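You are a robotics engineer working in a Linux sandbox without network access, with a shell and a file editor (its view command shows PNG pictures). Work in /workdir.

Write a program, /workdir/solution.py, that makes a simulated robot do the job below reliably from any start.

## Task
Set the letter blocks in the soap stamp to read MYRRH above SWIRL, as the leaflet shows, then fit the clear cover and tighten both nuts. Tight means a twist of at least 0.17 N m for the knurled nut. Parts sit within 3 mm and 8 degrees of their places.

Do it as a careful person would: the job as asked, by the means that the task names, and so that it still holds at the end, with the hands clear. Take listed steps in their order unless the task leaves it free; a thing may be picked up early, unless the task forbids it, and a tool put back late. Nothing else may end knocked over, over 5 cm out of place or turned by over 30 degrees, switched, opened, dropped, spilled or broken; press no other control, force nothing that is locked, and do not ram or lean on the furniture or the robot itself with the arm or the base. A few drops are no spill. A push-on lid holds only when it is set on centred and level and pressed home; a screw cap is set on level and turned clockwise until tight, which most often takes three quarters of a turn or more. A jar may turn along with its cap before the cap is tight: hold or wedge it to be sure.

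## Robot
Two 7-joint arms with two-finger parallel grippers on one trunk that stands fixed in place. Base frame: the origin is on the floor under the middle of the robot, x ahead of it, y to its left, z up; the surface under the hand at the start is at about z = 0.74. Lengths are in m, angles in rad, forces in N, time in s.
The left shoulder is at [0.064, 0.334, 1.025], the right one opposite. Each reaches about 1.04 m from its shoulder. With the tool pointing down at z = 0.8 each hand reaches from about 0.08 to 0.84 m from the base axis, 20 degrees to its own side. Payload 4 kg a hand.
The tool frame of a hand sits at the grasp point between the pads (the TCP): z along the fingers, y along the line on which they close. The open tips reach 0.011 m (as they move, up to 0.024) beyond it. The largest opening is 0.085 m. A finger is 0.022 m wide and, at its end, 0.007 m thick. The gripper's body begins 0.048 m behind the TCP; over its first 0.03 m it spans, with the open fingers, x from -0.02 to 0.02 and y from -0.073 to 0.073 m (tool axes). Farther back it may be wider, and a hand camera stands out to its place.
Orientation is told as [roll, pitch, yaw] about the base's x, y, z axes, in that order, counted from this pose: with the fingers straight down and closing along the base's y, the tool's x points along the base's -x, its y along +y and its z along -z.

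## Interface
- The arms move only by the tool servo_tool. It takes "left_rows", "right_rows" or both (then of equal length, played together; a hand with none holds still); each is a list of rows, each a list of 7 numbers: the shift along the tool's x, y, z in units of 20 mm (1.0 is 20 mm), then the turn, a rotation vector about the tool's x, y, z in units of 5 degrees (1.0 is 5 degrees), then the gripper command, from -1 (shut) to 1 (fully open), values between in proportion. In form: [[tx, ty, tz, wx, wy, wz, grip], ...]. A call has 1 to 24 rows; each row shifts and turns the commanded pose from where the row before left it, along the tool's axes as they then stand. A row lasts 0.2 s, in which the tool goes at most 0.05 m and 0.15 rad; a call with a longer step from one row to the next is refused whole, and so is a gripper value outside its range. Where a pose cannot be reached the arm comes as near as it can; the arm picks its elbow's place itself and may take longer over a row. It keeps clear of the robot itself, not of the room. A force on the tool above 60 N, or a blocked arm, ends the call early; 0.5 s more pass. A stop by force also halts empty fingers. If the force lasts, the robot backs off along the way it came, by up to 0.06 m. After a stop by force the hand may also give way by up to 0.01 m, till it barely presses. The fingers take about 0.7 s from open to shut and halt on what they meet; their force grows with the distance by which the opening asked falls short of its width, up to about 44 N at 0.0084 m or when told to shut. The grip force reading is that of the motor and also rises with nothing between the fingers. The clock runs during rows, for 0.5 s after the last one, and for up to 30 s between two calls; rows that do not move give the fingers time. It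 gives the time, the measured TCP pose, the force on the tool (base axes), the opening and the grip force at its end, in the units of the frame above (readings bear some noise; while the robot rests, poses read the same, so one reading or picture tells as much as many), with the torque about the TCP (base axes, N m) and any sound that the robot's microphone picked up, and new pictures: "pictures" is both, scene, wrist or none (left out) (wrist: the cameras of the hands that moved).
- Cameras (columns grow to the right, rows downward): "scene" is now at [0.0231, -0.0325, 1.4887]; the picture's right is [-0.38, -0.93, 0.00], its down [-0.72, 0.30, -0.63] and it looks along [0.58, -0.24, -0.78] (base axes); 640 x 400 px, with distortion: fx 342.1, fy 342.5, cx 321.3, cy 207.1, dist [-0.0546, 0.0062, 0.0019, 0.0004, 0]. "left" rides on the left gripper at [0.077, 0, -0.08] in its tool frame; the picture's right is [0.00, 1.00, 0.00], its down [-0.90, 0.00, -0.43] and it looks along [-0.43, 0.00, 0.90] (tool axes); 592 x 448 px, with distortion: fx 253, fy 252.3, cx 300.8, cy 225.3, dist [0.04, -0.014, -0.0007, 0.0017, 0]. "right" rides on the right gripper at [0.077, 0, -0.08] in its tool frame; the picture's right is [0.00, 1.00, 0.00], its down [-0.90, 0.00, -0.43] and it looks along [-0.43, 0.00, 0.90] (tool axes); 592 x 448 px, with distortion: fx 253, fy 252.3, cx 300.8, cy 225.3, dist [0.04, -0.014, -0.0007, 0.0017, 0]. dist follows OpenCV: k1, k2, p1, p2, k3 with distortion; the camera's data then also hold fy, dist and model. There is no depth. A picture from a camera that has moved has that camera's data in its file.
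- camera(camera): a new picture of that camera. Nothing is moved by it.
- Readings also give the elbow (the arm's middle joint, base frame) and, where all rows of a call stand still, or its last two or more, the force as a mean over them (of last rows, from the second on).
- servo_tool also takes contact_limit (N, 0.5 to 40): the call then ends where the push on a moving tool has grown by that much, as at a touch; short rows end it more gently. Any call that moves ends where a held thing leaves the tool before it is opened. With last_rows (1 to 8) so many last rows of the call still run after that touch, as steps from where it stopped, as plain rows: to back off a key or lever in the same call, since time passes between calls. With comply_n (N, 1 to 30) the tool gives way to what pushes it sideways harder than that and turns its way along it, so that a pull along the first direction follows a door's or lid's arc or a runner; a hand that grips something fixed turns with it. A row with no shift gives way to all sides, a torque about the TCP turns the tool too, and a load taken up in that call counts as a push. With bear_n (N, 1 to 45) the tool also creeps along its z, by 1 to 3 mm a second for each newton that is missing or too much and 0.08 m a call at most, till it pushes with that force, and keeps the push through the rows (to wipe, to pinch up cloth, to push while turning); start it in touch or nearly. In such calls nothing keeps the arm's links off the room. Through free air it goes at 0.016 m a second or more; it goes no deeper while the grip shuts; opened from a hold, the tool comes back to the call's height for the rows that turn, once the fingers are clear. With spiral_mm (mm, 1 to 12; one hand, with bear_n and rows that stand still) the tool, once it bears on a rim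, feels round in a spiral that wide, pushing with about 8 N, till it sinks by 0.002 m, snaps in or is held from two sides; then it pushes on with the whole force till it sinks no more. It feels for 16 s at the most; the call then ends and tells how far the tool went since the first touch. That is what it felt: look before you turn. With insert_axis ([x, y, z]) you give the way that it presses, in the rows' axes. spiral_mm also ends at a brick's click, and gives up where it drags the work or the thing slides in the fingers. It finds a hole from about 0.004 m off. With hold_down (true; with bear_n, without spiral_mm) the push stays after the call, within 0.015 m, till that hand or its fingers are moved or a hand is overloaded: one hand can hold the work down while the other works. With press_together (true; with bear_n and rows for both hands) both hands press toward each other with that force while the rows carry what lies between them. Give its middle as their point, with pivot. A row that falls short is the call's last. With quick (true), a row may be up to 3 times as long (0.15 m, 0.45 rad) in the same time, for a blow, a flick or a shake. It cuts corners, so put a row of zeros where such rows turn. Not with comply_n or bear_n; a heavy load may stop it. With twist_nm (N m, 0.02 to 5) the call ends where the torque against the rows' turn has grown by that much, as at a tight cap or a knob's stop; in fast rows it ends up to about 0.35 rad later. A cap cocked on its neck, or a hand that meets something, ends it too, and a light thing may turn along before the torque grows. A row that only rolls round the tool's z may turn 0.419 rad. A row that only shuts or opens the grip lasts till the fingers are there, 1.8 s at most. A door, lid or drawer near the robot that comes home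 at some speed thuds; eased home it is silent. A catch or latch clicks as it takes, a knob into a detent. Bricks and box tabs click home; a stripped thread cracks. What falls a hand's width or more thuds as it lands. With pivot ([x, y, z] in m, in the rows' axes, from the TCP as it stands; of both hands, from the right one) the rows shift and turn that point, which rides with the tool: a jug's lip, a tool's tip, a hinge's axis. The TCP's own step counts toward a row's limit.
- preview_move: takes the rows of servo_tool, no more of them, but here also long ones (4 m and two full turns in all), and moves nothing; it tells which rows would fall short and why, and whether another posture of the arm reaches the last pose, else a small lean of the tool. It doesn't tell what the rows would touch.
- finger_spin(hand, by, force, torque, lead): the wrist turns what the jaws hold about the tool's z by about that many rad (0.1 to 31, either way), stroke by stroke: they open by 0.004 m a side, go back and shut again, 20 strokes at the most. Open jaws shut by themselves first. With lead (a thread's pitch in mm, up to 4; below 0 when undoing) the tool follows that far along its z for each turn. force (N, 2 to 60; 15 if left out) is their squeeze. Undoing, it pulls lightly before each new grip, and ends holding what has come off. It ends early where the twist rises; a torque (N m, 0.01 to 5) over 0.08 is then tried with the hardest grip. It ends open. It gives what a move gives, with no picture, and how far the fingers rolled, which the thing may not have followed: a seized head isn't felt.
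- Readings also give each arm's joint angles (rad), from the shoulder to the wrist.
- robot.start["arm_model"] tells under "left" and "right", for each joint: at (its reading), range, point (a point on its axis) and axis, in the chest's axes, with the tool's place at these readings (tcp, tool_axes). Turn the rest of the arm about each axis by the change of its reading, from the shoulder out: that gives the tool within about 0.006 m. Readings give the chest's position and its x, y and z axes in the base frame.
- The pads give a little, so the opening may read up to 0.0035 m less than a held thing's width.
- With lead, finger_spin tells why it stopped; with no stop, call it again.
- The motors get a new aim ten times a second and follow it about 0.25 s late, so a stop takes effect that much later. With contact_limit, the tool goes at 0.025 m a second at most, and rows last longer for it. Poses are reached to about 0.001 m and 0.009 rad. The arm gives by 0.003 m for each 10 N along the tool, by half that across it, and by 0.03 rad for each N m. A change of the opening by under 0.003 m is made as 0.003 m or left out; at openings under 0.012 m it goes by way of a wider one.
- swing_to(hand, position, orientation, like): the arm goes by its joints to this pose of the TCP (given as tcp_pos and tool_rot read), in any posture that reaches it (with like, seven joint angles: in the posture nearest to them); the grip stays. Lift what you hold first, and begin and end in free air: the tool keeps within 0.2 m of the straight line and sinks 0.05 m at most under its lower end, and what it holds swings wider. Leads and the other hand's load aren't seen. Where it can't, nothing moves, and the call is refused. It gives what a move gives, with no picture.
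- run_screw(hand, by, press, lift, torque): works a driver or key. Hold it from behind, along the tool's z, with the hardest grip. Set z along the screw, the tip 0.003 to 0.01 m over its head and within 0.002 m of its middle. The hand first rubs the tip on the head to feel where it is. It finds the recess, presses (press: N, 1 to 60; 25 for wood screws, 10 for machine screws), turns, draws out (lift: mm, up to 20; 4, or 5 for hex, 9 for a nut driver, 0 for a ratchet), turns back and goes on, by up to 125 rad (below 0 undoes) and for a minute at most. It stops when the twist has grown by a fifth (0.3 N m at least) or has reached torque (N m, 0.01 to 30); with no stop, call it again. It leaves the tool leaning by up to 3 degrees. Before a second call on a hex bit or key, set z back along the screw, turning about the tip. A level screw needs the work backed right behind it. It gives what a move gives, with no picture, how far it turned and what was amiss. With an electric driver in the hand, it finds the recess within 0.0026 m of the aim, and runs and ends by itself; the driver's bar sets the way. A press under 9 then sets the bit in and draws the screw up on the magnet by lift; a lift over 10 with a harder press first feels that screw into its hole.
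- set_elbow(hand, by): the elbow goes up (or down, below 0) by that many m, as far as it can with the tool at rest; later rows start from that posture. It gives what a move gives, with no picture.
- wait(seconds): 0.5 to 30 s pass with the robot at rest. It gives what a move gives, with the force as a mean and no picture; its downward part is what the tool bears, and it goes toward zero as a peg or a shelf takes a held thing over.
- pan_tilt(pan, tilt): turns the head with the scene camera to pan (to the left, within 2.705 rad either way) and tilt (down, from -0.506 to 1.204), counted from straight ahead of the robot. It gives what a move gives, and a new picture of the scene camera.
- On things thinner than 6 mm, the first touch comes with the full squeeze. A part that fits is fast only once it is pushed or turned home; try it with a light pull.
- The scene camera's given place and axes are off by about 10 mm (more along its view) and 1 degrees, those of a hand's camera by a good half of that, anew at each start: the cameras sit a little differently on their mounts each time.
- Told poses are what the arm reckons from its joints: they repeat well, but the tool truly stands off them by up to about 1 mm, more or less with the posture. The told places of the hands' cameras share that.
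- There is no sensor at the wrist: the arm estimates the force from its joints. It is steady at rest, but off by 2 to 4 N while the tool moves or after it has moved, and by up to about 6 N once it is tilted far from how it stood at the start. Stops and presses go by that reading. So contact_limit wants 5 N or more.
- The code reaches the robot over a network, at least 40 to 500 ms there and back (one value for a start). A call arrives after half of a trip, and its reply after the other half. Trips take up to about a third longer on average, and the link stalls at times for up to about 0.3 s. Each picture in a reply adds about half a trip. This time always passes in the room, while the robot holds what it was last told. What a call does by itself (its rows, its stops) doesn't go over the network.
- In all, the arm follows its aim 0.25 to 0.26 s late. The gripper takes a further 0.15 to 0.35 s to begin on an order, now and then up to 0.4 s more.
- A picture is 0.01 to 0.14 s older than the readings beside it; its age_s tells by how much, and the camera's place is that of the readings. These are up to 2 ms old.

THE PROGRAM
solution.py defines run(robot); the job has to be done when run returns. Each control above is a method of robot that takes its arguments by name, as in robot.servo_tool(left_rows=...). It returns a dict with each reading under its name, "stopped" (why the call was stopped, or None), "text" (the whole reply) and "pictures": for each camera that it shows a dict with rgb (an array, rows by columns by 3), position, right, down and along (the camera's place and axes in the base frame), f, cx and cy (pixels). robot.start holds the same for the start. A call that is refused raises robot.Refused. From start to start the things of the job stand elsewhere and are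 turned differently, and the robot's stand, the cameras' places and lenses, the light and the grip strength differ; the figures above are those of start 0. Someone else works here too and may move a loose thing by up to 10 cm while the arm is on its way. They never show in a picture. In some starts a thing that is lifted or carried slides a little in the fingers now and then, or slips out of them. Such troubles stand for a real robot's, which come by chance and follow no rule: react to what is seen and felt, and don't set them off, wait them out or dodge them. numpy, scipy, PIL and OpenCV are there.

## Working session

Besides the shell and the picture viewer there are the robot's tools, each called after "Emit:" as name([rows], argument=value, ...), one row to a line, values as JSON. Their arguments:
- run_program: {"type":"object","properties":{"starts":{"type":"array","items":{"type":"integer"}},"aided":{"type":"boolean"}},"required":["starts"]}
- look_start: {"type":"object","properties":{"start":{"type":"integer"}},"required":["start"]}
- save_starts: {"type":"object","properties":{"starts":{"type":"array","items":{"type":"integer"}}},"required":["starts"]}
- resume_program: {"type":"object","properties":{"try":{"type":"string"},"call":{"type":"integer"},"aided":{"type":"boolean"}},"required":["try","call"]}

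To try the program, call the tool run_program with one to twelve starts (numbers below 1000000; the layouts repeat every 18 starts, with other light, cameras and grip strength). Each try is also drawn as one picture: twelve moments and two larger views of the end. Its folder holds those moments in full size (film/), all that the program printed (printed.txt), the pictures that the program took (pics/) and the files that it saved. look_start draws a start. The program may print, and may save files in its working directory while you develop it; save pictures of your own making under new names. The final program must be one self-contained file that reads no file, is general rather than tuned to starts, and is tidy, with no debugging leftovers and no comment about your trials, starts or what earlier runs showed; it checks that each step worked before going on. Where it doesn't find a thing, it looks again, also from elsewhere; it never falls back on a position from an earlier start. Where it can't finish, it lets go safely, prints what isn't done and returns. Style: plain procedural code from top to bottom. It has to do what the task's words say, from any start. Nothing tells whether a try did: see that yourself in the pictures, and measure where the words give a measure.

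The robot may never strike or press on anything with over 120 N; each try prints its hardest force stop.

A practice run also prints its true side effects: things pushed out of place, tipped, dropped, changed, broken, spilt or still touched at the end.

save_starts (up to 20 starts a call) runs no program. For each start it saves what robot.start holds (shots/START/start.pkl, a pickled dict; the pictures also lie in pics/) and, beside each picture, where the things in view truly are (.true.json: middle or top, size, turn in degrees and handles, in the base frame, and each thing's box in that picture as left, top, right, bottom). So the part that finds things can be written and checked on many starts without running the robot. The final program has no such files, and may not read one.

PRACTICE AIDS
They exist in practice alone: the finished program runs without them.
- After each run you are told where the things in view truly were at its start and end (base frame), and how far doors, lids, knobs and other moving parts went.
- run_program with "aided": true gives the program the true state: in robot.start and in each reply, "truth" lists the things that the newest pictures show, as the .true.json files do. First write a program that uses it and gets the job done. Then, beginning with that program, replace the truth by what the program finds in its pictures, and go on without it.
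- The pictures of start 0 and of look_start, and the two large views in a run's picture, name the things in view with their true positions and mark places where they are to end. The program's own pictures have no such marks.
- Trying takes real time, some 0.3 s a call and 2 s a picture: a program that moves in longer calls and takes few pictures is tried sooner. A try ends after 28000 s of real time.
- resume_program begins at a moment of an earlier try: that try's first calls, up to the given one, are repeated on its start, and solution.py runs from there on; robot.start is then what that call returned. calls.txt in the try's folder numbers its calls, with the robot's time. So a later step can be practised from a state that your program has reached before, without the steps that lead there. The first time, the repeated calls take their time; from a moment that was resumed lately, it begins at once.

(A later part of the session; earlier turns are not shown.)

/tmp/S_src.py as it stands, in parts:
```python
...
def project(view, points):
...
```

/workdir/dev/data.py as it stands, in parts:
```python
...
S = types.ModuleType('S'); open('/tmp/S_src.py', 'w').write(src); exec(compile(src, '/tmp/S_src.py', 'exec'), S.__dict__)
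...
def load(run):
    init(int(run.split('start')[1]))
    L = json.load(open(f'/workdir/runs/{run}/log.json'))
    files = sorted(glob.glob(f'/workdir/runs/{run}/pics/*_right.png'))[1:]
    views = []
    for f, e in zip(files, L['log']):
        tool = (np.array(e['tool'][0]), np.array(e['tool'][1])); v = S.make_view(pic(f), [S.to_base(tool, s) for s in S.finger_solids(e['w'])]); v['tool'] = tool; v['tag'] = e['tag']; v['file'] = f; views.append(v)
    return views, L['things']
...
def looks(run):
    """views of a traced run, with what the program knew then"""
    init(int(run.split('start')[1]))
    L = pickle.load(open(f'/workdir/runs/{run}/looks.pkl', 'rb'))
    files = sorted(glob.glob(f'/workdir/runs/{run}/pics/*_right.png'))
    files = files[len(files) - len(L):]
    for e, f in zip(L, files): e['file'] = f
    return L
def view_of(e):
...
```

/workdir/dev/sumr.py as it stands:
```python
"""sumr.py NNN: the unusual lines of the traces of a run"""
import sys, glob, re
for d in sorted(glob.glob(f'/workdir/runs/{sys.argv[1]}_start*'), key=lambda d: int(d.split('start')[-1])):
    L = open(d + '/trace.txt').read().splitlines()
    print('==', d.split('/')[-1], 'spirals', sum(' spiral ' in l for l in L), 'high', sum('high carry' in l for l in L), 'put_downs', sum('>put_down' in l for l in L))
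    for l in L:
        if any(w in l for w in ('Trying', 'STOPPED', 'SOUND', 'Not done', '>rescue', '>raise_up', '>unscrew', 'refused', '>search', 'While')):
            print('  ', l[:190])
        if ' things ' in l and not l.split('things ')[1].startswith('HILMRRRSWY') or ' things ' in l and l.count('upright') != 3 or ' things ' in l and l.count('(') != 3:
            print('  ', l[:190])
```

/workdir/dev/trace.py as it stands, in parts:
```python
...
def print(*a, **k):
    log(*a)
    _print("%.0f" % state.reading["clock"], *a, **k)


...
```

Emit:
run_program(starts=[18,19,20,21,22,23,24,25,26,27,28,29])

```text
start 18: the program ran to its end; ended at 1014 s after 284 calls; force stops 0; side effects: none; picture: runs/039_start18/film.png
truly, at the start (base frame, m): stamp body middle [0.488, -0.262, 0.768], turned -21.0 degrees; letter m block middle [0.68, -0.195, 0.754], turned 168.0 degrees; letter y block middle [0.734, -0.374, 0.754], turned 18.0 degrees; letter r block middle [0.744, -0.456, 0.754], turned 25.0 degrees; letter r block middle [0.701, -0.648, 0.754], turned 122.0 degrees; letter h block middle [0.417, -0.171, 0.754], turned -96.0 degrees; letter s block middle [0.355, -0.43, 0.754], turned -54.0 degrees; letter w block middle [0.708, -0.564, 0.754], turned 44.0 degrees; letter i block middle [0.688, -0.151, 0.754], turned -100.0 degrees; letter r block middle [0.485, -0.545, 0.754], turned -85.0 degrees; letter l block middle [0.722, -0.199, 0.754], turned -143.0 degrees; stamp cover middle [0.618, -0.302, 0.755], turned -91.0 degrees; knurled nut middle [0.737, -0.125, 0.748], turned 18.0 degrees; knurled nut middle [0.476, -0.355, 0.748], turned -34.0 degrees; letter u block middle [0.56, -0.482, 0.759], turned -90.0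 degrees; letter t block middle [0.56, -0.436, 0.759], turned -90.0 degrees
truly, at the end (base frame, m): stamp body middle [0.385, -0.219, 0.768], turned 90.0 degrees; letter m block middle [0.403, -0.186, 0.76], turned -90.0 degrees; letter y block middle [0.403, -0.203, 0.76], turned -90.0 degrees; letter r block middle [0.403, -0.235, 0.76], turned -90.0 degrees; letter r block middle [0.367, -0.236, 0.76], turned -90.0 degrees; letter h block middle [0.403, -0.252, 0.76], turned -90.0 degrees; letter s block middle [0.367, -0.186, 0.76], turned -90.0 degrees; letter w block middle [0.367, -0.203, 0.76], turned -90.0 degrees; letter i block middle [0.367, -0.22, 0.76], turned -90.0 degrees; letter r block middle [0.403, -0.219, 0.76], turned -90.0 degrees; letter l block middle [0.367, -0.252, 0.76], turned -90.0 degrees; stamp cover middle [0.385, -0.218, 0.79], turned 91.0 degrees; knurled nut middle [0.385, -0.277, 0.791], turned 68.0 degrees; knurled nut middle [0.385, -0.161, 0.791], turned -41.0 degrees; letter t block middle [0.56, -0.436, 0.759], turned -90.0 degrees; letter u block middle [0.56, -0.482, 0.759], turned -90.0 degrees
1006 Done: the stamp reads MYRRH above SWIRL, the cover is on and both nuts are tight.

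start 19: the program ran to its end; ended at 1137 s after 351 calls; force stops 0; side effects: none; picture: runs/039_start19/film.png
truly, at the start (base frame, m): stamp body middle [0.468, -0.24, 0.768], turned 95.0 degrees; letter m block middle [0.56, -0.121, 0.754], turned 136.0 degrees; letter y block middle [0.685, -0.684, 0.754], turned 77.0 degrees; letter r block middle [0.719, -0.559, 0.754], turned -5.0 degrees; letter r block middle [0.601, -0.336, 0.754], turned -168.0 degrees; letter h block middle [0.73, -0.046, 0.754], turned 128.0 degrees; letter s block middle [0.822, -0.54, 0.754], turned 93.0 degrees; letter w block middle [0.533, -0.379, 0.754], turned 51.0 degrees; letter i block middle [0.759, -0.182, 0.754], turned -97.0 degrees; letter r block middle [0.534, -0.561, 0.754], turned -149.0 degrees; letter l block middle [0.758, -0.117, 0.754], turned 105.0 degrees; stamp cover middle [0.705, -0.277, 0.755], turned -1.0 degrees; knurled nut middle [0.731, -0.402, 0.748], turned -133.0 degrees; knurled nut middle [0.513, -0.61, 0.748], turned -62.0 degrees; letter u block middle [0.61, -0.482, 0.759], turned -90.0 degrees; letter t block middle [0.61, -0.436, 0.759], turned -90.0 degrees
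truly, at the end (base frame, m): stamp body middle [0.385, -0.22, 0.768], turned -90.0 degrees; letter m block middle [0.367, -0.253, 0.76], turned 90.0 degrees; letter y block middle [0.367, -0.237, 0.76], turned 90.0 degrees; letter r block middle [0.402, -0.203, 0.76], turned 90.0 degrees; letter r block middle [0.367, -0.22, 0.76], turned 90.0 degrees; letter h block middle [0.367, -0.187, 0.76], turned 90.0 degrees; letter s block middle [0.403, -0.253, 0.76], turned 90.0 degrees; letter w block middle [0.403, -0.237, 0.76], turned 90.0 degrees; letter i block middle [0.403, -0.22, 0.76], turned 90.0 degrees; letter r block middle [0.367, -0.204, 0.76], turned 90.0 degrees; letter l block middle [0.403, -0.187, 0.76], turned 90.0 degrees; stamp cover middle [0.385, -0.22, 0.79], turned 90.0 degrees; knurled nut middle [0.384, -0.162, 0.791], turned -15.0 degrees; knurled nut middle [0.385, -0.278, 0.791], turned 115.0 degrees; spacer ring middle [0.546, 0.17, 0.745], turned -90.0 degrees; letter t block middle [0.61, -0.436, 0.759], turned -90.0 degrees
124 Trying again to set Y in socket 2: the fingers did not close on the part as they should.
159 Trying again to set Y in socket 2: the part slipped out of the fingers.
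1129 Done: the stamp reads MYRRH above SWIRL, the cover is on and both nuts are tight.

start 20: the program ran to its end; ended at 1403 s after 387 calls; force stops 0; side effects: none; picture: runs/039_start20/film.png
truly, at the start (base frame, m): stamp body middle [0.408, -0.416, 0.768], turned 101.0 degrees; letter m block middle [0.507, -0.272, 0.754], turned 74.0 degrees; letter y block middle [0.54, -0.456, 0.754], turned 168.0 degrees; letter r block middle [0.717, -0.46, 0.754], turned -17.0 degrees; letter r block middle [0.512, -0.593, 0.754], turned 25.0 degrees; letter h block middle [0.708, -0.172, 0.754], turned -88.0 degrees; letter s block middle [0.5, -0.461, 0.754], turned 107.0 degrees; letter w block middle [0.776, -0.658, 0.754], turned 142.0 degrees; letter i block middle [0.718, -0.416, 0.754], turned -19.0 degrees; letter r block middle [0.438, -0.255, 0.754], turned 39.0 degrees; letter l block middle [0.541, -0.374, 0.754], turned -9.0 degrees; stamp cover middle [0.633, -0.381, 0.755], turned 91.0 degrees; knurled nut middle [0.492, -0.333, 0.748], turned 4.0 degrees; knurled nut middle [0.407, -0.65, 0.748], turned -88.0 degrees; spacer ring middle [0.491, 0.013, 0.745], turned -90.0 degrees; spacer ring middle [0.496, 0.07, 0.745], turned -90.0 degrees
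truly, at the end (base frame, m): stamp body middle [0.385, -0.22, 0.768], turned -90.0 degrees; letter m block middle [0.367, -0.253, 0.76], turned 90.0 degrees; letter y block middle [0.367, -0.237, 0.76], turned 91.0 degrees; letter r block middle [0.403, -0.203, 0.76], turned 90.0 degrees; letter r block middle [0.367, -0.204, 0.76], turned 90.0 degrees; letter h block middle [0.367, -0.187, 0.76], turned 91.0 degrees; letter s block middle [0.404, -0.253, 0.76], turned 90.0 degrees; letter w block middle [0.403, -0.236, 0.76], turned 90.0 degrees; letter i block middle [0.403, -0.22, 0.76], turned 91.0 degrees; letter r block middle [0.367, -0.221, 0.76], turned 90.0 degrees; letter l block middle [0.403, -0.187, 0.76], turned 90.0 degrees; stamp cover middle [0.385, -0.221, 0.79], turned -89.0 degrees; knurled nut middle [0.385, -0.162, 0.791], turned 1.0 degrees; knurled nut middle [0.385, -0.278, 0.791], turned 92.0 degrees; dish slat middle [0.508, 0.42, 0.744], turned -88.0 degrees; dowelled rail middle [0.578, 0.22, 0.799], turned -90.0 degrees
160 Trying again to set Y in socket 2: the part slipped out of the fingers.
194 Trying again to set Y in socket 2: the fingers did not close on the part as they should.
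295 Trying again to set R in socket 4: the part slipped out of the fingers.
325 Trying again to set R in socket 4: the part slipped out of the fingers.
1394 Done: the stamp reads MYRRH above SWIRL, the cover is on and both nuts are tight.

start 21: the program ran to its end; ended at 1002 s after 297 calls; force stops 0; side effects: none; picture: runs/039_start21/film.png
truly, at the start (base frame, m): stamp body middle [0.478, -0.341, 0.768], turned 89.0 degrees; letter m block middle [0.711, -0.241, 0.754], turned 90.0 degrees; letter y block middle [0.677, -0.639, 0.754], turned 177.0 degrees; letter r block middle [0.45, -0.615, 0.754], turned 135.0 degrees; letter r block middle [0.711, -0.487, 0.754], turned 169.0 degrees; letter h block middle [0.467, -0.233, 0.754], turned 122.0 degrees; letter s block middle [0.736, -0.632, 0.754], turned 83.0 degrees; letter w block middle [0.427, -0.449, 0.754], turned 57.0 degrees; letter i block middle [0.698, -0.087, 0.754], turned 127.0 degrees; letter r block middle [0.386, -0.454, 0.754], turned -163.0 degrees; letter l block middle [0.372, -0.146, 0.754], turned 140.0 degrees; stamp cover middle [0.646, -0.36, 0.755], turned -88.0 degrees; knurled nut middle [0.408, -0.091, 0.748], turned 178.0 degrees; knurled nut middle [0.796, -0.586, 0.748], turned -83.0 degrees; letter u block middle [0.56, -0.532, 0.759], turned -90.0 degrees; letter t block middle [0.56, -0.486, 0.759], turned -90.0 degrees
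truly, at the end (base frame, m): stamp body middle [0.386, -0.219, 0.768], turned -90.0 degrees; letter m block middle [0.368, -0.253, 0.76], turned 90.0 degrees; letter y block middle [0.368, -0.236, 0.76], turned 90.0 degrees; letter r block middle [0.404, -0.203, 0.76], turned 90.0 degrees; letter r block middle [0.368, -0.203, 0.76], turned 90.0 degrees; letter h block middle [0.368, -0.187, 0.76], turned 90.0 degrees; letter s block middle [0.404, -0.252, 0.76], turned 90.0 degrees; letter w block middle [0.404, -0.236, 0.76], turned 90.0 degrees; letter i block middle [0.404, -0.219, 0.76], turned 91.0 degrees; letter r block middle [0.368, -0.22, 0.76], turned 90.0 degrees; letter l block middle [0.404, -0.186, 0.76], turned 90.0 degrees; stamp cover middle [0.386, -0.219, 0.79], turned 90.0 degrees; knurled nut middle [0.386, -0.161, 0.791], turned -63.0 degrees; knurled nut middle [0.386, -0.277, 0.791], turned 123.0 degrees; letter t block middle [0.56, -0.486, 0.759], turned -90.0 degrees; dowelled rail middle [0.578, 0.27, 0.799], turned -90.0 degrees
994 Done: the stamp reads MYRRH above SWIRL, the cover is on and both nuts are tight.

start 22: the program ran to its end; ended at 1290 s after 433 calls; force stops 0; side effects: none; picture: runs/039_start22/film.png
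truly, at the start (base frame, m): stamp body middle [0.538, -0.408, 0.768], turned -90.0 degrees; letter m block middle [0.421, -0.211, 0.754], turned -12.0 degrees; letter y block middle [0.456, -0.539, 0.754], turned -124.0 degrees; letter r block middle [0.405, -0.727, 0.754], turned -15.0 degrees; letter r block middle [0.454, -0.432, 0.754], turned -84.0 degrees; letter h block middle [0.697, -0.243, 0.754], turned -39.0 degrees; letter s block middle [0.532, -0.719, 0.749], turned -57.0 degrees; letter w block middle [0.672, -0.638, 0.754], turned -43.0 degrees; letter i block middle [0.471, -0.111, 0.754], turned -46.0 degrees; letter r block middle [0.724, -0.668, 0.754], turned -72.0 degrees; letter l block middle [0.431, -0.322, 0.754], turned -95.0 degrees; stamp cover middle [0.646, -0.403, 0.755], turned -92.0 degrees; knurled nut middle [0.634, -0.054, 0.748], turned -70.0 degrees; knurled nut middle [0.69, -0.709, 0.748], turned -101.0 degrees; letter u block middle [0.548, -0.578, 0.759], turned -93.0 degrees; letter t block middle [0.551, -0.532, 0.759], turned -93.0 degrees
truly, at the end (base frame, m): stamp body middle [0.386, -0.219, 0.768], turned 90.0 degrees; letter m block middle [0.368, -0.252, 0.76], turned 90.0 degrees; letter y block middle [0.368, -0.235, 0.76], turned 90.0 degrees; letter r block middle [0.403, -0.202, 0.76], turned 90.0 degrees; letter r block middle [0.367, -0.219, 0.76], turned 90.0 degrees; letter h block middle [0.367, -0.186, 0.76], turned 90.0 degrees; letter s block middle [0.404, -0.252, 0.76], turned 90.0 degrees; letter w block middle [0.404, -0.235, 0.76], turned 90.0 degrees; letter i block middle [0.403, -0.219, 0.76], turned 90.0 degrees; letter r block middle [0.367, -0.202, 0.76], turned 90.0 degrees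; letter l block middle [0.404, -0.186, 0.76], turned 90.0 degrees; stamp cover middle [0.385, -0.219, 0.79], turned 90.0 degrees; knurled nut middle [0.385, -0.161, 0.791], turned -72.0 degrees; knurled nut middle [0.386, -0.277, 0.791], turned 134.0 degrees; dish slat middle [0.508, 0.42, 0.744], turned -87.0 degrees; letter t block middle [0.551, -0.532, 0.759], turned -93.0 degrees
297 Trying again to set R in socket 3: the fingers did not close on the part as they should.
442 Trying again to set W in socket 7: the part slipped out of the fingers.
1282 Done: the stamp reads MYRRH above SWIRL, the cover is on and both nuts are tight.

start 23: the program ran to its end; ended at 1237 s after 329 calls; force stops 0; side effects: none; picture: runs/039_start23/film.png
truly, at the start (base frame, m): stamp body middle [0.617, -0.432, 0.768], turned -21.0 degrees; letter m block middle [0.5, -0.124, 0.754], turned 118.0 degrees; letter y block middle [0.478, -0.67, 0.754], turned 57.0 degrees; letter r block middle [0.782, -0.545, 0.754], turned -7.0 degrees; letter r block middle [0.751, -0.375, 0.754], turned -14.0 degrees; letter h block middle [0.726, -0.268, 0.754], turned -163.0 degrees; letter s block middle [0.565, -0.749, 0.754], turned 135.0 degrees; letter w block middle [0.703, -0.754, 0.754], turned 6.0 degrees; letter i block middle [0.768, -0.284, 0.754], turned 131.0 degrees; letter r block middle [0.445, -0.362, 0.754], turned -34.0 degrees; letter l block middle [0.609, -0.041, 0.754], turned 79.0 degrees; stamp cover middle [0.426, -0.221, 0.755], turned -25.0 degrees; knurled nut middle [0.555, -0.035, 0.748], turned -34.0 degrees; knurled nut middle [0.451, -0.552, 0.748], turned -102.0 degrees; spacer ring middle [0.541, 0.013, 0.745], turned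 -90.0 degrees; letter t block middle [0.61, -0.536, 0.759], turned -90.0 degrees
truly, at the end (base frame, m): stamp body middle [0.385, -0.221, 0.768], turned 91.0 degrees; letter m block middle [0.402, -0.187, 0.76], turned -89.0 degrees; letter y block middle [0.402, -0.204, 0.76], turned -89.0 degrees; letter r block middle [0.403, -0.237, 0.76], turned -90.0 degrees; letter r block middle [0.402, -0.22, 0.76], turned -90.0 degrees; letter h block middle [0.403, -0.253, 0.76], turned -89.0 degrees; letter s block middle [0.366, -0.188, 0.76], turned -89.0 degrees; letter w block middle [0.367, -0.204, 0.76], turned -89.0 degrees; letter i block middle [0.366, -0.221, 0.76], turned -89.0 degrees; letter r block middle [0.367, -0.237, 0.76], turned -89.0 degrees; letter l block middle [0.367, -0.254, 0.76], turned -89.0 degrees; stamp cover middle [0.385, -0.221, 0.79], turned 91.0 degrees; knurled nut middle [0.384, -0.163, 0.791], turned -38.0 degrees; knurled nut middle [0.385, -0.279, 0.791], turned 74.0 degrees; dish slat middle [0.558, 0.42, 0.744], turned -87.0 degrees; letter t block middle [0.61, -0.536, 0.759], turned -90.0 degrees
234 Trying again to set R in socket 4: the fingers did not close on the part as they should.
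1228 Done: the stamp reads MYRRH above SWIRL, the cover is on and both nuts are tight.

start 24: the program ran to its end; ended at 1335 s after 405 calls; force stops 0; side effects: none; picture: runs/039_start24/film.png
truly, at the start (base frame, m): stamp body middle [0.538, -0.25, 0.768], turned -90.0 degrees; letter m block middle [0.615, -0.192, 0.754], turned -177.0 degrees; letter y block middle [0.721, -0.508, 0.754], turned -131.0 degrees; letter r block middle [0.451, -0.439, 0.754], turned 168.0 degrees; letter r block middle [0.619, -0.235, 0.754], turned 140.0 degrees; letter h block middle [0.716, -0.085, 0.754], turned -1.0 degrees; letter s block middle [0.491, -0.469, 0.754], turned -119.0 degrees; letter w block middle [0.615, -0.301, 0.754], turned -110.0 degrees; letter i block middle [0.425, 0.047, 0.754], turned -3.0 degrees; letter r block middle [0.667, -0.513, 0.754], turned -144.0 degrees; letter l block middle [0.48, -0.087, 0.754], turned -37.0 degrees; stamp cover middle [0.686, -0.301, 0.755], turned -90.0 degrees; knurled nut middle [0.436, -0.281, 0.748], turned -172.0 degrees; knurled nut middle [0.392, -0.3, 0.748], turned 86.0 degrees; letter u block middle [0.56, -0.432, 0.759], turned -90.0 degrees; letter n block middle [0.56, -0.068, 0.759], turned -90.0 degrees
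truly, at the end (base frame, m): stamp body middle [0.385, -0.18, 0.768], turned 89.0 degrees; letter m block middle [0.367, -0.213, 0.76], turned 89.0 degrees; letter y block middle [0.367, -0.196, 0.76], turned 89.0 degrees; letter r block middle [0.367, -0.163, 0.76], turned 89.0 degrees; letter r block middle [0.367, -0.18, 0.76], turned 90.0 degrees; letter h block middle [0.368, -0.147, 0.76], turned 89.0 degrees; letter s block middle [0.403, -0.213, 0.76], turned 89.0 degrees; letter w block middle [0.403, -0.196, 0.76], turned 89.0 degrees; letter i block middle [0.403, -0.18, 0.76], turned 89.0 degrees; letter r block middle [0.403, -0.164, 0.76], turned 89.0 degrees; letter l block middle [0.403, -0.147, 0.76], turned 88.0 degrees; stamp cover middle [0.385, -0.179, 0.79], turned 89.0 degrees; knurled nut middle [0.386, -0.122, 0.791], turned 154.0 degrees; knurled nut middle [0.384, -0.238, 0.791], turned -136.0 degrees; spacer ring middle [0.496, 0.22, 0.745], turned -90.0 degrees; letter u block middle [0.56, -0.432, 0.759], turned -90.0 degrees
104 Trying again to set M in socket 1: the part slipped out of the fingers.
357 Trying again to set H in socket 5: the part slipped out of the fingers.
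426 Trying again to set H in socket 5: the part slipped out of the fingers.
1327 Done: the stamp reads MYRRH above SWIRL, the cover is on and both nuts are tight.

start 25: the program ran to its end; ended at 995 s after 293 calls; force stops 0; side effects: none; picture: runs/039_start25/film.png
truly, at the start (base frame, m): stamp body middle [0.538, -0.41, 0.768], turned -93.0 degrees; letter m block middle [0.412, -0.401, 0.754], turned 171.0 degrees; letter y block middle [0.364, -0.527, 0.754], turned 115.0 degrees; letter r block middle [0.685, -0.531, 0.754], turned 165.0 degrees; letter h block middle [0.541, -0.064, 0.754], turned -36.0 degrees; letter s block middle [0.447, -0.364, 0.754], turned -31.0 degrees; letter w block middle [0.618, -0.482, 0.754], turned 144.0 degrees; letter i block middle [0.407, -0.36, 0.754], turned 49.0 degrees; letter r block middle [0.627, -0.372, 0.754], turned -164.0 degrees; letter l block middle [0.477, -0.242, 0.754], turned -172.0 degrees; stamp cover middle [0.703, -0.296, 0.755], turned 76.0 degrees; knurled nut middle [0.792, -0.148, 0.748], turned 61.0 degrees; knurled nut middle [0.353, -0.589, 0.748], turned -28.0 degrees; letter a block middle [0.616, -0.126, 0.759], turned -90.0 degrees; letter e block middle [0.616, -0.172, 0.759], turned -90.0 degrees; letter n block middle [0.56, -0.218, 0.759], turned -90.0 degrees
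truly, at the end (base frame, m): stamp body middle [0.385, -0.22, 0.768], turned 90.0 degrees; letter m block middle [0.366, -0.254, 0.76], turned 90.0 degrees; letter y block middle [0.367, -0.237, 0.76], turned 90.0 degrees; letter r block middle [0.367, -0.204, 0.76], turned 90.0 degrees; letter r block middle [0.403, -0.204, 0.76], turned 90.0 degrees; letter h block middle [0.367, -0.188, 0.76], turned 90.0 degrees; letter s block middle [0.402, -0.254, 0.76], turned 90.0 degrees; letter w block middle [0.402, -0.237, 0.76], turned 90.0 degrees; letter i block middle [0.403, -0.221, 0.76], turned 90.0 degrees; letter r block middle [0.366, -0.221, 0.76], turned 90.0 degrees; letter l block middle [0.403, -0.188, 0.76], turned 90.0 degrees; stamp cover middle [0.384, -0.221, 0.79], turned -90.0 degrees; knurled nut middle [0.384, -0.278, 0.791], turned -90.0 degrees; knurled nut middle [0.385, -0.162, 0.791], turned -31.0 degrees; dish slat middle [0.508, 0.42, 0.744], turned -87.0 degrees; letter t block middle [0.56, -0.536, 0.759], turned -90.0 degrees
987 Done: the stamp reads MYRRH above SWIRL, the cover is on and both nuts are tight.

start 26: the program ran to its end; ended at 997 s after 312 calls; force stops 0; side effects: none; picture: runs/039_start26/film.png
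truly, at the start (base frame, m): stamp body middle [0.599, -0.263, 0.768], turned -95.0 degrees; letter m block middle [0.752, -0.098, 0.754], turned 63.0 degrees; letter y block middle [0.413, -0.401, 0.754], turned -148.0 degrees; letter r block middle [0.751, -0.469, 0.754], turned -76.0 degrees; letter r block middle [0.518, -0.375, 0.754], turned -79.0 degrees; letter h block middle [0.739, -0.422, 0.754], turned -157.0 degrees; letter s block middle [0.482, -0.503, 0.754], turned -69.0 degrees; letter w block middle [0.439, -0.551, 0.754], turned 148.0 degrees; letter i block middle [0.78, -0.273, 0.754], turned -31.0 degrees; letter r block middle [0.719, -0.523, 0.754], turned 36.0 degrees; letter l block middle [0.499, -0.007, 0.754], turned 5.0 degrees; stamp cover middle [0.706, -0.268, 0.755], turned -98.0 degrees; knurled nut middle [0.778, -0.224, 0.748], turned -108.0 degrees; knurled nut middle [0.492, -0.248, 0.748], turned -33.0 degrees; letter n block middle [0.61, -0.068, 0.759], turned -90.0 degrees; letter o block middle [0.61, -0.114, 0.759], turned -90.0 degrees
truly, at the end (base frame, m): stamp body middle [0.385, -0.22, 0.768], turned 90.0 degrees; letter m block middle [0.368, -0.253, 0.76], turned 90.0 degrees; letter y block middle [0.368, -0.237, 0.76], turned 90.0 degrees; letter r block middle [0.368, -0.204, 0.76], turned 90.0 degrees; letter r block middle [0.368, -0.22, 0.76], turned 90.0 degrees; letter h block middle [0.368, -0.188, 0.76], turned 90.0 degrees; letter s block middle [0.404, -0.253, 0.76], turned 90.0 degrees; letter w block middle [0.404, -0.237, 0.76], turned 90.0 degrees; letter i block middle [0.404, -0.22, 0.76], turned 90.0 degrees; letter r block middle [0.404, -0.204, 0.76], turned 90.0 degrees; letter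 l block middle [0.404, -0.188, 0.76], turned 90.0 degrees; stamp cover middle [0.386, -0.22, 0.79], turned 90.0 degrees; knurled nut middle [0.385, -0.278, 0.791], turned 99.0 degrees; knurled nut middle [0.386, -0.162, 0.791], turned -42.0 degrees; spacer ring middle [0.546, 0.22, 0.745], turned -90.0 degrees; spacer ring middle [0.541, 0.163, 0.745], turned -90.0 degrees
989 Done: the stamp reads MYRRH above SWIRL, the cover is on and both nuts are tight.

start 27: the program ran to its end; ended at 1085 s after 296 calls; force stops 0; side effects: none; picture: runs/039_start27/film.png
truly, at the start (base frame, m): stamp body middle [0.368, -0.115, 0.768], turned -113.0 degrees; letter m block middle [0.6, -0.271, 0.754], turned 94.0 degrees; letter y block middle [0.566, -0.627, 0.754], turned 127.0 degrees; letter r block middle [0.65, -0.197, 0.754], turned 169.0 degrees; letter r block middle [0.545, -0.185, 0.754], turned 163.0 degrees; letter h block middle [0.427, 0.026, 0.754], turned 77.0 degrees; letter s block middle [0.555, -0.312, 0.754], turned -68.0 degrees; letter w block middle [0.707, -0.521, 0.754], turned 127.0 degrees; letter i block middle [0.673, -0.277, 0.754], turned -32.0 degrees; letter r block middle [0.389, -0.582, 0.754], turned 105.0 degrees; letter l block middle [0.477, -0.061, 0.754], turned -67.0 degrees; stamp cover middle [0.391, -0.411, 0.755], turned -105.0 degrees; knurled nut middle [0.587, -0.221, 0.748], turned 117.0 degrees; knurled nut middle [0.469, -0.22, 0.748], turned -69.0 degrees; letter u block middle [0.56, -0.432, 0.759], turned -90.0 degrees; letter holder middle [0.588, -0.455, 0.748], turned -90.0 degrees
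truly, at the end (base frame, m): stamp body middle [0.386, -0.219, 0.768], turned 90.0 degrees; letter m block middle [0.368, -0.252, 0.76], turned 90.0 degrees; letter y block middle [0.368, -0.236, 0.76], turned 90.0 degrees; letter r block middle [0.367, -0.203, 0.76], turned 90.0 degrees; letter r block middle [0.368, -0.219, 0.76], turned 89.0 degrees; letter h block middle [0.368, -0.187, 0.76], turned 90.0 degrees; letter s block middle [0.403, -0.253, 0.76], turned 90.0 degrees; letter w block middle [0.403, -0.236, 0.76], turned 90.0 degrees; letter i block middle [0.403, -0.22, 0.76], turned 90.0 degrees; letter r block middle [0.403, -0.203, 0.76], turned 90.0 degrees; letter l block middle [0.404, -0.187, 0.76], turned 89.0 degrees; stamp cover middle [0.385, -0.219, 0.79], turned 90.0 degrees; knurled nut middle [0.385, -0.277, 0.791], turned -74.0 degrees; knurled nut middle [0.386, -0.161, 0.791], turned -72.0 degrees; spacer ring middle [0.496, 0.22, 0.745], turned -90.0 degrees; letter u block middle [0.56, -0.432, 0.759], turned -90.0 degrees
93 Trying again to set M in socket 1: the fingers did not close on the part as they should.
1077 Done: the stamp reads MYRRH above SWIRL, the cover is on and both nuts are tight.

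start 28: the program ran to its end; ended at 1070 s after 342 calls; force stops 0; side effects: none; picture: runs/039_start28/film.png
truly, at the start (base frame, m): stamp body middle [0.668, -0.226, 0.768], turned -85.0 degrees; letter m block middle [0.661, 0.082, 0.754], turned -22.0 degrees; letter y block middle [0.573, -0.256, 0.754], turned 165.0 degrees; letter r block middle [0.84, -0.175, 0.754], turned -127.0 degrees; letter r block middle [0.553, -0.171, 0.754], turned 179.0 degrees; letter h block middle [0.529, 0.062, 0.754], turned -170.0 degrees; letter s block middle [0.602, -0.425, 0.754], turned 49.0 degrees; letter w block middle [0.544, -0.463, 0.754], turned 46.0 degrees; letter i block middle [0.655, -0.337, 0.754], turned -153.0 degrees; letter r block middle [0.718, -0.593, 0.754], turned 27.0 degrees; letter l block middle [0.773, -0.082, 0.754], turned -64.0 degrees; stamp cover middle [0.763, -0.25, 0.755], turned -87.0 degrees; knurled nut middle [0.476, -0.057, 0.748], turned 168.0 degrees; knurled nut middle [0.847, -0.096, 0.748], turned -94.0 degrees; letter n block middle [0.66, -0.068, 0.759], turned -90.0 degrees; letter a block middle [0.716, 0.024, 0.759], turned -90.0 degrees
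truly, at the end (base frame, m): stamp body middle [0.385, -0.22, 0.768], turned 90.0 degrees; letter m block middle [0.367, -0.253, 0.76], turned 89.0 degrees; letter y block middle [0.367, -0.236, 0.76], turned 90.0 degrees; letter r block middle [0.367, -0.203, 0.76], turned 90.0 degrees; letter r block middle [0.367, -0.22, 0.76], turned 90.0 degrees; letter h block middle [0.367, -0.187, 0.76], turned 90.0 degrees; letter s block middle [0.403, -0.253, 0.76], turned 90.0 degrees; letter w block middle [0.403, -0.236, 0.76], turned 90.0 degrees; letter i block middle [0.403, -0.22, 0.76], turned 90.0 degrees; letter r block middle [0.403, -0.204, 0.76], turned 90.0 degrees; letter l block middle [0.403, -0.187, 0.76], turned 90.0 degrees; stamp cover middle [0.385, -0.219, 0.79], turned 90.0 degrees; knurled nut middle [0.385, -0.162, 0.791], turned 166.0 degrees; knurled nut middle [0.385, -0.278, 0.791], turned 78.0 degrees; fresh bar of swirled soap middle [0.12, -0.646, 0.966], turned 180.0 degrees; spacer ring middle [0.596, 0.22, 0.745], turned -90.0 degrees
402 Trying again to set L in socket 10: the part slipped out of the fingers.
1063 Done: the stamp reads MYRRH above SWIRL, the cover is on and both nuts are tight.

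start 29: the program ran to its end; ended at 1218 s after 331 calls; force stops 0; side effects: none; picture: runs/039_start29/film.png
truly, at the start (base frame, m): stamp body middle [0.588, -0.3, 0.768], turned -90.0 degrees; letter m block middle [0.744, -0.122, 0.754], turned 21.0 degrees; letter y block middle [0.787, -0.312, 0.754], turned 67.0 degrees; letter r block middle [0.648, -0.295, 0.754], turned -9.0 degrees; letter r block middle [0.481, -0.298, 0.754], turned 63.0 degrees; letter h block middle [0.472, -0.091, 0.754], turned 177.0 degrees; letter s block middle [0.751, -0.474, 0.754], turned 2.0 degrees; letter w block middle [0.55, -0.621, 0.754], turned -32.0 degrees; letter i block middle [0.546, -0.46, 0.754], turned -147.0 degrees; letter r block middle [0.796, -0.252, 0.754], turned 152.0 degrees; letter l block middle [0.505, -0.181, 0.754], turned 100.0 degrees; stamp cover middle [0.713, -0.3, 0.755], turned -87.0 degrees; knurled nut middle [0.784, -0.168, 0.748], turned -74.0 degrees; knurled nut middle [0.552, -0.407, 0.748], turned -43.0 degrees; letter u block middle [0.61, -0.482, 0.759], turned -90.0 degrees; letter t block middle [0.61, -0.436, 0.759], turned -90.0 degrees
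truly, at the end (base frame, m): stamp body middle [0.384, -0.219, 0.768], turned 90.0 degrees; letter m block middle [0.366, -0.252, 0.76], turned 90.0 degrees; letter y block middle [0.366, -0.236, 0.76], turned 90.0 degrees; letter r block middle [0.366, -0.219, 0.76], turned 90.0 degrees; letter r block middle [0.366, -0.203, 0.76], turned 90.0 degrees; letter h block middle [0.366, -0.186, 0.76], turned 90.0 degrees; letter s block middle [0.402, -0.252, 0.76], turned 90.0 degrees; letter w block middle [0.402, -0.236, 0.76], turned 90.0 degrees; letter i block middle [0.402, -0.22, 0.76], turned 90.0 degrees; letter r block middle [0.402, -0.203, 0.76], turned 90.0 degrees; letter l block middle [0.402, -0.187, 0.76], turned 90.0 degrees; stamp cover middle [0.384, -0.219, 0.79], turned 90.0 degrees; knurled nut middle [0.384, -0.277, 0.791], turned 131.0 degrees; knurled nut middle [0.384, -0.161, 0.791], turned -43.0 degrees; spacer ring middle [0.546, 0.17, 0.745], turned -90.0 degrees; letter t block middle [0.61, -0.436, 0.759], turned -90.0 degrees
1209 Done: the stamp reads MYRRH above SWIRL, the cover is on and both nuts are tight.
```

```bash
cd /workdir; python3 dev/sumr.py 039 | cut -c1-150; sed -n '135,270p' src/p2.py
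```

```text
== 039_start18 spirals 1 high 5 put_downs 2
      70.0 things HILMRRRSWY AENOTU [('nut', 'upright'), ('cover', 'upright'), ('nut', 'upright'), ('block', 'top')]
== 039_start19 spirals 1 high 2 put_downs 5
     123.6 Trying again to set Y in socket 2: the fingers did not close on the part as they should.
     135.9 >search ('find_stamp', array([ 0.468, -0.239,  0.758]))
     153.3 STOPPED stopped in row 24 (right hand): the held thing left the tool; the commanded pose is now the measured one [0.5747, -0.4249, 0.8128]
     158.7 Trying again to set Y in socket 2: the part slipped out of the fingers.
     163.2 >search ('find_stamp', array([ 0.467, -0.239,  0.758]))
== 039_start20 spirals 0 high 9 put_downs 5
     158.1 STOPPED stopped in row 7 (right hand): the held thing left the tool; the commanded pose is now the measured one [0.5052, -0.4215, 0.8066]
     160.2 Trying again to set Y in socket 2: the part slipped out of the fingers.
     172.6 >search ('find_stamp', array([ 0.408, -0.417,  0.758]))
     194.3 Trying again to set Y in socket 2: the fingers did not close on the part as they should.
     203.9 >search ('find_stamp', array([ 0.408, -0.417,  0.758]))
     290.5 STOPPED stopped (right hand): the held thing left the tool; the commanded pose is now the measured one [0.5027, -0.5633, 0.85]
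     294.9 Trying again to set R in socket 4: the part slipped out of the fingers.
     301.7 >search ('find_stamp', array([ 0.408, -0.416,  0.758]))
     323.0 STOPPED stopped in row 6 (right hand): the held thing left the tool; the commanded pose is now the measured one [0.4858, -0.5284, 0.8024]
     325.1 Trying again to set R in socket 4: the part slipped out of the fingers.
     333.4 >search ('find_stamp', array([ 0.407, -0.416,  0.758]))
     343.5 >raise_up block  face [ 0.4611 -0.5252  0.749 ] 162 s0.97
     389.5 >raise_up block  face [ 0.386 -0.299  0.749] 30 s0.94
     418.1 swing refused: it found no way there; nothing moved
== 039_start21 spirals 0 high 5 put_downs 3
      71.4 things HILMRRRSWY AENOTU [('nut', 'upright'), ('cover', 'upright'), ('nut', 'upright'), ('block', 'top')]
== 039_start22 spirals 0 high 8 put_downs 10
      69.2 things HILMRRRWY AENOTU [('nut', 'upright'), ('cover', 'upright'), ('nut', 'upright'), ('block', 'face')]
      69.2 >raise_up block  face [ 0.5273 -0.7239  0.749 ] -148 s0.96
     113.1 >raise_up block  face [ 0.3869 -0.5604  0.749 ] 89 s0.98
     204.0 >rescue ('block', array([ 0.455, -0.434,  0.768]))
     209.2 >raise_up block  face [ 0.4838 -0.4304  0.749 ] 5 s0.98
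     243.1 >raise_up block  face [ 0.4453 -0.4209  0.749 ] 89 s0.98
     296.9 Trying again to set R in socket 3: the fingers did not close on the part as they should.
     301.3 >search ('find_stamp', array([ 0.539, -0.409,  0.758]))
     440.2 STOPPED stopped (right hand): the held thing left the tool; the commanded pose is now the measured one [0.67, -0.577, 0.8515]
     441.9 Trying again to set W in socket 7: the part slipped out of the fingers.
     451.0 >search ('find_stamp', array([ 0.538, -0.409,  0.758]))
     456.6 >raise_up block  face [ 0.6463 -0.6095  0.749 ] -73 s0.96
     492.1 >raise_up block  face [ 0.4458 -0.5596  0.749 ] 89 s0.98
== 039_start23 spirals 2 high 1 put_downs 4
     233.5 Trying again to set R in socket 4: the fingers did not close on the part as they should.
     244.8 >search ('find_stamp', array([ 0.612, -0.434,  0.758]))
== 039_start24 spirals 1 high 3 put_downs 8
     101.6 STOPPED stopped in row 7 (right hand): the held thing left the tool; the commanded pose is now the measured one [0.5819, -0.2095, 0.811]
     103.8 Trying again to set M in socket 1: the part slipped out of the fingers.
     108.9 >search ('find_stamp', array([ 0.538, -0.251,  0.758]))
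     114.8 >raise_up block  side [ 0.6382 -0.2007  0.7475] 2 s0.98
     156.9 >raise_up block  face [ 0.4448 -0.1999  0.749 ] 119 s0.98
     353.1 STOPPED stopped in row 14 (right hand): the held thing left the tool; the commanded pose is now the measured one [0.611, -0.1968, 0.8032]
     356.7 Trying again to set H in socket 5: the part slipped out of the fingers.
     362.7 >search ('find_stamp', array([ 0.538, -0.251,  0.758]))
     369.3 >raise_up block  face [ 0.6327 -0.1465  0.749 ] 76 s0.96
     400.2 >raise_up block  face [ 0.4653 -0.1801  0.749 ] 88 s0.96
     424.1 STOPPED stopped (right hand): the held thing left the tool; the commanded pose is now the measured one [0.475, -0.2032, 0.855]
     426.1 Trying again to set H in socket 5: the part slipped out of the fingers.
     437.6 >search ('find_stamp', array([ 0.539, -0.253,  0.758]))
     443.5 >raise_up block  face [ 0.4677 -0.2416  0.749 ] -93 s0.98
     477.8 >raise_up block  face [ 0.4455 -0.2002  0.749 ] 119 s0.96
== 039_start25 spirals 1 high 1 put_downs 3
== 039_start26 spirals 0 high 0 put_downs 5
== 039_start27 spirals 1 high 0 put_downs 2
      93.0 Trying again to set M in socket 1: the fingers did not close on the part as they should.
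     101.7 >search ('find_stamp', array([ 0.368, -0.116,  0.758]))
== 039_start28 spirals 0 high 0 put_downs 6
     399.9 STOPPED stopped in row 10 (right hand): the held thing left the tool; the commanded pose is now the measured one [0.5824, -0.2218, 0.8022]
     402.4 Trying again to set L in socket 10: the part slipped out of the fingers.
     410.3 >search ('find_stamp', array([ 0.67 , -0.229,  0.758]))
== 039_start29 spirals 2 high 0 put_downs 6
def solids_mask(view, solids, grow=0):
    """The pixels that these convex solids cover."""
    mask = np.zeros(view["rgb"].shape[:2], np.uint8)
    for solid in solids:
        corners = np.round(project(view, solid).clip(-3000, 3000) * 8).astype(np.int32)
        cv2.fillConvexPoly(mask, cv2.convexHull(corners), 1, shift=3)
    return cv2.dilate(mask, np.ones((2 * grow + 1,) * 2, np.uint8))


def hidden_mask(view, solids=()):
    """The pixels behind the fingers, their load or these solids."""
    return solids_mask(view, view["blinds"], 4) | solids_mask(view, solids, 2)


# ---------------------------------------------------------------- fitting outlines to edges

def polygon_marks(corners, spacing, gap=0.0):
    """Points along a closed polygon, gap away from its corners, and its direction at each."""
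    points, directions = [], []
    for first, second in zip(corners, np.roll(corners, -1, axis=0)):
        length = np.linalg.norm(second - first)
        count = max(1, round((length - 2 * gap) / spacing))
        along = gap + (np.arange(count) + 0.5) / count * (length - 2 * gap)
        points.append(first + along[:, None] * (second - first) / length)
        directions.append(np.tile((second - first) / length, (count, 1)))
    return np.vstack(points), np.vstack(directions)


def rectangle(length, width):
    return np.array([[1, 1, 0], [-1, 1, 0], [-1, -1, 0], [1, -1, 0]]) * [length / 2, width / 2, 0]


def join_marks(marks):
    return tuple(np.vstack(part) for part in zip(*marks))


def find_edges(view, image, place, marks, reach, hidden, least_step):
    """For each visible mark, the steepest rise toward its left within reach pixels.

    Gives the marks that have one, its pixel and the normal there, and how many were visible.
    """
    points, directions = marks
    pixels = project(view, to_base(place, points))
    tangents = project(view, to_base(place, points + 1e-4 * directions)) - pixels
    normals = tangents[:, ::-1] * [1, -1] / np.linalg.norm(tangents, axis=1, keepdims=True).clip(1e-9)
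    visible = in_picture(view, pixels, reach + 2) & (sample(hidden, pixels) == 0)
    offsets = np.arange(-reach - 0.75, reach + 0.76, 0.25)
    profiles = sample(image, pixels[:, None] + offsets[:, None] * normals[:, None])
    slopes = profiles[:, 6:] - profiles[:, :-6]
    best = slopes.argmax(1)
    found = visible & (best > 0) & (best < slopes.shape[1] - 1) & (slopes.max(1) > least_step)
    near = np.abs(np.arange(slopes.shape[1]) - best[:, None]) <= 4
    weights = (slopes - 0.7 * slopes.max(1, keepdims=True)).clip(0) * near + 1e-12
    shifts = weights @ offsets[3:-3] / weights.sum(1)
    seen = pixels + shifts[:, None] * normals
    return (points[found], seen[found], normals[found]), int(visible.sum())


def edge_errors(view, place, edges):
    points, seen, normals = edges
    return ((project(view, to_base(place, points)) - seen) * normals).sum(1)


def solve(errors, guess, scale=0.4):
    return least_squares(errors, guess, loss="soft_l1", f_scale=scale, x_scale="jac", max_nfev=30).x


# ---------------------------------------------------------------- the stamp body

def block_solids(place):
    head = box((-HEAD_LENGTH / 2, HEAD_LENGTH / 2), (-HEAD_WIDTH / 2, HEAD_WIDTH / 2), (0, -HEAD_HEIGHT))
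    shank = box((-SHANK_LENGTH / 2, SHANK_LENGTH / 2), (-SHANK_WIDTH / 2, SHANK_WIDTH / 2),
                (-HEAD_HEIGHT, -SHANK_END))
    return [to_base(place, head), to_base(place, shank)]


def seat_place(body, slot):
    return to_base(body, SOCKETS[slot] + HEAD_HEIGHT * UP), body[1]


def cover_place(body):
    return raised(body, COVER_SEAT)


def nut_place(body, end, height=NUT_SEAT):
    return to_base(body, STUDS[end] + height * UP), body[1]


def body_marks():
    socket = rectangle(SOCKET_LENGTH, SOCKET_WIDTH)[::-1]
    marks = [polygon_marks(socket + SOCKETS[slot], 2.5 * MM, 1.5 * MM)
             for slot in range(len(TEXT)) if slot not in state.filled]
    return join_marks(marks + [polygon_marks(rectangle(BODY_LENGTH, BODY_WIDTH), 3 * MM, 3 * MM)])


def body_slab(body, depth):
    return to_base(body, box((-BODY_LENGTH / 2, BODY_LENGTH / 2), (-BODY_WIDTH / 2, BODY_WIDTH / 2), (0, -depth)))


def stud_solids(body):
    parts = drum(7.5 * MM, (0, COLLAR_HEIGHT), 12), drum(3 * MM, (COLLAR_HEIGHT, STUD_HEIGHT), 8)
    return [to_base(body, stud + part) for stud in STUDS for part in parts]


def body_solids(body):
    """What stands up from the body's top face and cannot be seen through."""
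    solids = [block_solids(seat_place(body, slot))[0] for slot in state.filled] + stud_solids(body)
    if state.covered:
        solids.append(cover_solids(cover_place(body))[0])
    return solids + [nut_solids(nut_place(body, end))[0] for end in state.nutted]


def fit_body(view, guess):
    """Refines the body's place on its edges. Gives the place, the share that fits, and the edges."""
    teal, marks = tealness(view), body_marks()
    values = np.r_[guess[0], heading(guess[1][:, 0])]
    height_weight = 1e5 if state.calibrated else 1.0
    for reach in (5, 3, 2, 1.5):
        body = level_place(*values)
        hidden = hidden_mask(view, body_solids(body))
        edges, visible = find_edges(view, teal, body, marks, reach, hidden, 0.02)
        if len(edges[0]) < 30:
            return guess, 0.0, edges
        values = solve(lambda v: np.r_[edge_errors(view, level_place(*v), edges),
                                       height_weight * (v[2] - guess[0][2])], values)
    body = level_place(*values)
    return body, (np.abs(edge_errors(view, body, edges)) < 0.8).sum() / visible, edges
```

Emit:
look_start(start=3)

```text
clock: 0.0
left_tcp_pos: [0.4511, -0.0906, 1.0699]
left_tool_rot: [-0.002, 0.0, 0.0]
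left_wrist_force: [0.0, 0.0, 0.0]
left_torque: [0.0, 0.0, 0.0]
left_width: 0.0852
left_grasp_force: 0.0
left_joint angles: [0.747, 0.677, -0.183, 0.822, 0.115, 1.649, 2.26]
left_elbow: [0.2568, 0.156, 1.3541]
right_tcp_pos: [0.3556, -0.4551, 1.0613]
right_tool_rot: [0.0, 0.0, 0.0]
right_wrist_force: [0.0, 0.0, 0.0]
right_torque: [0.0, 0.0, 0.0]
right_width: 0.0852
right_grasp_force: 0.0
right_joint angles: [-0.051, 0.028, 0.368, 1.784, -0.012, 1.332, -2.719]
right_elbow: [0.0741, -0.3372, 1.445]
chest position: [0.0001, -0.0001, 1.0249]
chest axes: [[1.0, -0.0002, 0.0], [0.0002, 1.0, 0.0], [0.0, 0.0, 1.0]]
head pan, tilt: [-0.74, 0.902]
pictures: runs/040_start3/pics/000_scene.png, runs/040_start3/pics/000_right.png, runs/040_start3/pics/000_left.png
```

View /workdir/runs/040_start3/pics/000_scene.png

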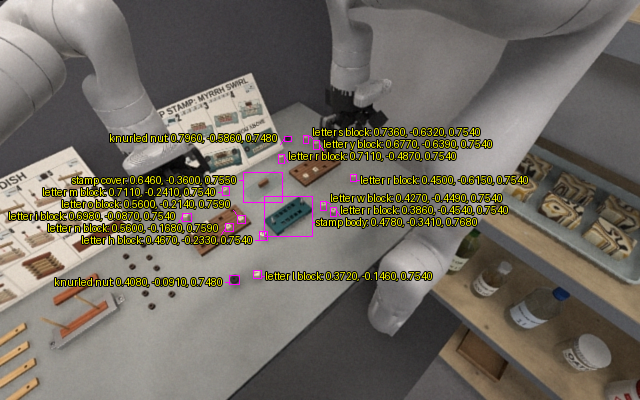

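```bash
cd /workdir; ls runs/040_start3/pics; python3 -c "
import json
d=json.load(open('shots/3/pics/000_scene.true.json'))
print(json.dumps(d)[:2500])"
```

```text
000_left.json
000_left.png
000_right.json
000_right.png
000_scene.json
000_scene.png
{"time_s": 0.0, "things": [{"name": "stamp body", "centre": [0.478, -0.341, 0.768], "size": [0.144, 0.07, 0.055], "yaw": 89.0, "tilt": 0, "foot_top_z": [0.74, 0.795], "box": [264, 196, 312, 236]}, {"name": "letter m block", "centre": [0.711, -0.241, 0.754], "size": [0.015, 0.018, 0.029], "yaw": 90.0, "tilt": 0, "foot_top_z": [0.74, 0.769], "box": [222, 186, 229, 195]}, {"name": "letter y block", "centre": [0.677, -0.639, 0.754], "size": [0.015, 0.018, 0.029], "yaw": 177.0, "tilt": 0, "foot_top_z": [0.74, 0.769], "box": [313, 140, 319, 149]}, {"name": "letter r block", "centre": [0.45, -0.615, 0.754], "size": [0.015, 0.018, 0.029], "yaw": 135.0, "tilt": 0, "foot_top_z": [0.74, 0.769], "box": [350, 174, 356, 181]}, {"name": "letter r block", "centre": [0.711, -0.487, 0.754], "size": [0.015, 0.018, 0.029], "yaw": 169.0, "tilt": 0, "foot_top_z": [0.74, 0.769], "box": [278, 154, 284, 163]}, {"name": "letter h block", "centre": [0.467, -0.233, 0.754], "size": [0.015, 0.018, 0.029], "yaw": 122.0, "tilt": 0, "foot_top_z": [0.74, 0.769], "box": [259, 231, 267, 240]}, {"name": "letter s block", "centre": [0.736, -0.632, 0.754], "size": [0.015, 0.018, 0.029], "yaw": 83.0, "tilt": 0, "foot_top_z": [0.74, 0.769], "box": [303, 135, 308, 143]}, {"name": "letter w block", "centre": [0.427, -0.449, 0.754], "size": [0.015, 0.018, 0.029], "yaw": 57.0, "tilt": 0, "foot_top_z": [0.74, 0.769], "box": [320, 201, 326, 210]}, {"name": "letter i block", "centre": [0.698, -0.087, 0.754], "size": [0.015, 0.018, 0.029], "yaw": 127.0, "tilt": 0, "foot_top_z":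 [0.74, 0.769], "box": [182, 213, 191, 221]}, {"name": "letter r block", "centre": [0.386, -0.454, 0.754], "size": [0.015, 0.018, 0.029], "yaw": -163.0, "tilt": 0, "foot_top_z": [0.74, 0.769], "box": [330, 207, 336, 216]}, {"name": "letter l block", "centre": [0.372, -0.146, 0.754], "size": [0.015, 0.018, 0.029], "yaw": 140.0, "tilt": 0, "foot_top_z": [0.74, 0.769], "box": [253, 270, 261, 278]}, {"name": "stamp cover", "centre": [0.646, -0.36, 0.755], "size": [0.144, 0.066, 0.03], "yaw": -88.0, "tilt": 0, "foot_top_z": [0.74, 0.77], "box": [243, 172, 282, 202]}, {"name": "knurled nut", "centre": [0.408, -0.091, 0.748], "size": [0.025, 0.025, 0.016], "yaw": 178.0, "tilt": 0, "foot_top_z": [0.74, 0.756], "box": [229, 275, 239, 284]}, {"name": "knurled nut", "centre": [0.796, -0.586, 0.748], "size": [0.025, 0.025, 0.016], "yaw": -83.0, "tilt": 0, "foot_top_z": [0.74, 0.756], "box": [284, 136, 291, 141]}, {"name": "letter n block", "ce
```

```bash
cd /workdir/dev; cat > t43.py <<'EOF'
from data import *
ims=[]
for run in ('039_start18','039_start21','039_start27'):
    L=looks(run)
    body=[e['body'] for e in L if e['body'] is not None][6]
    for e in L:
        if 'views_of_body' in e['who'] or ('get_to_know' in e['who'] and False):
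            v=view_of(e); c=S.project(v,body[0]).astype(int)
            raw=np.pad(pic(e['file'])['rgb'],((150,150),(150,150),(0,0)))[c[1]+20:c[1]+280,c[0]+20:c[0]+280]
            ims.append(raw)
    ims+= [0*ims[0]]*(-len(ims)%5)
Image.fromarray(np.vstack([np.hstack(ims[i:i+5]) for i in range(0,len(ims),5)])).save('/tmp/v.png')
L=looks('039_start21'); e=[e for e in L if 'get_to_know' in e['who']]
print(len(e))
EOF
python3 t43.py; ls /workdir/pics /workdir/start0/pics
```

```text
14
/workdir/pics:

/workdir/start0/pics:
000_left.json
000_left.png
000_right.json
000_right.png
000_scene.json
000_scene.png
```

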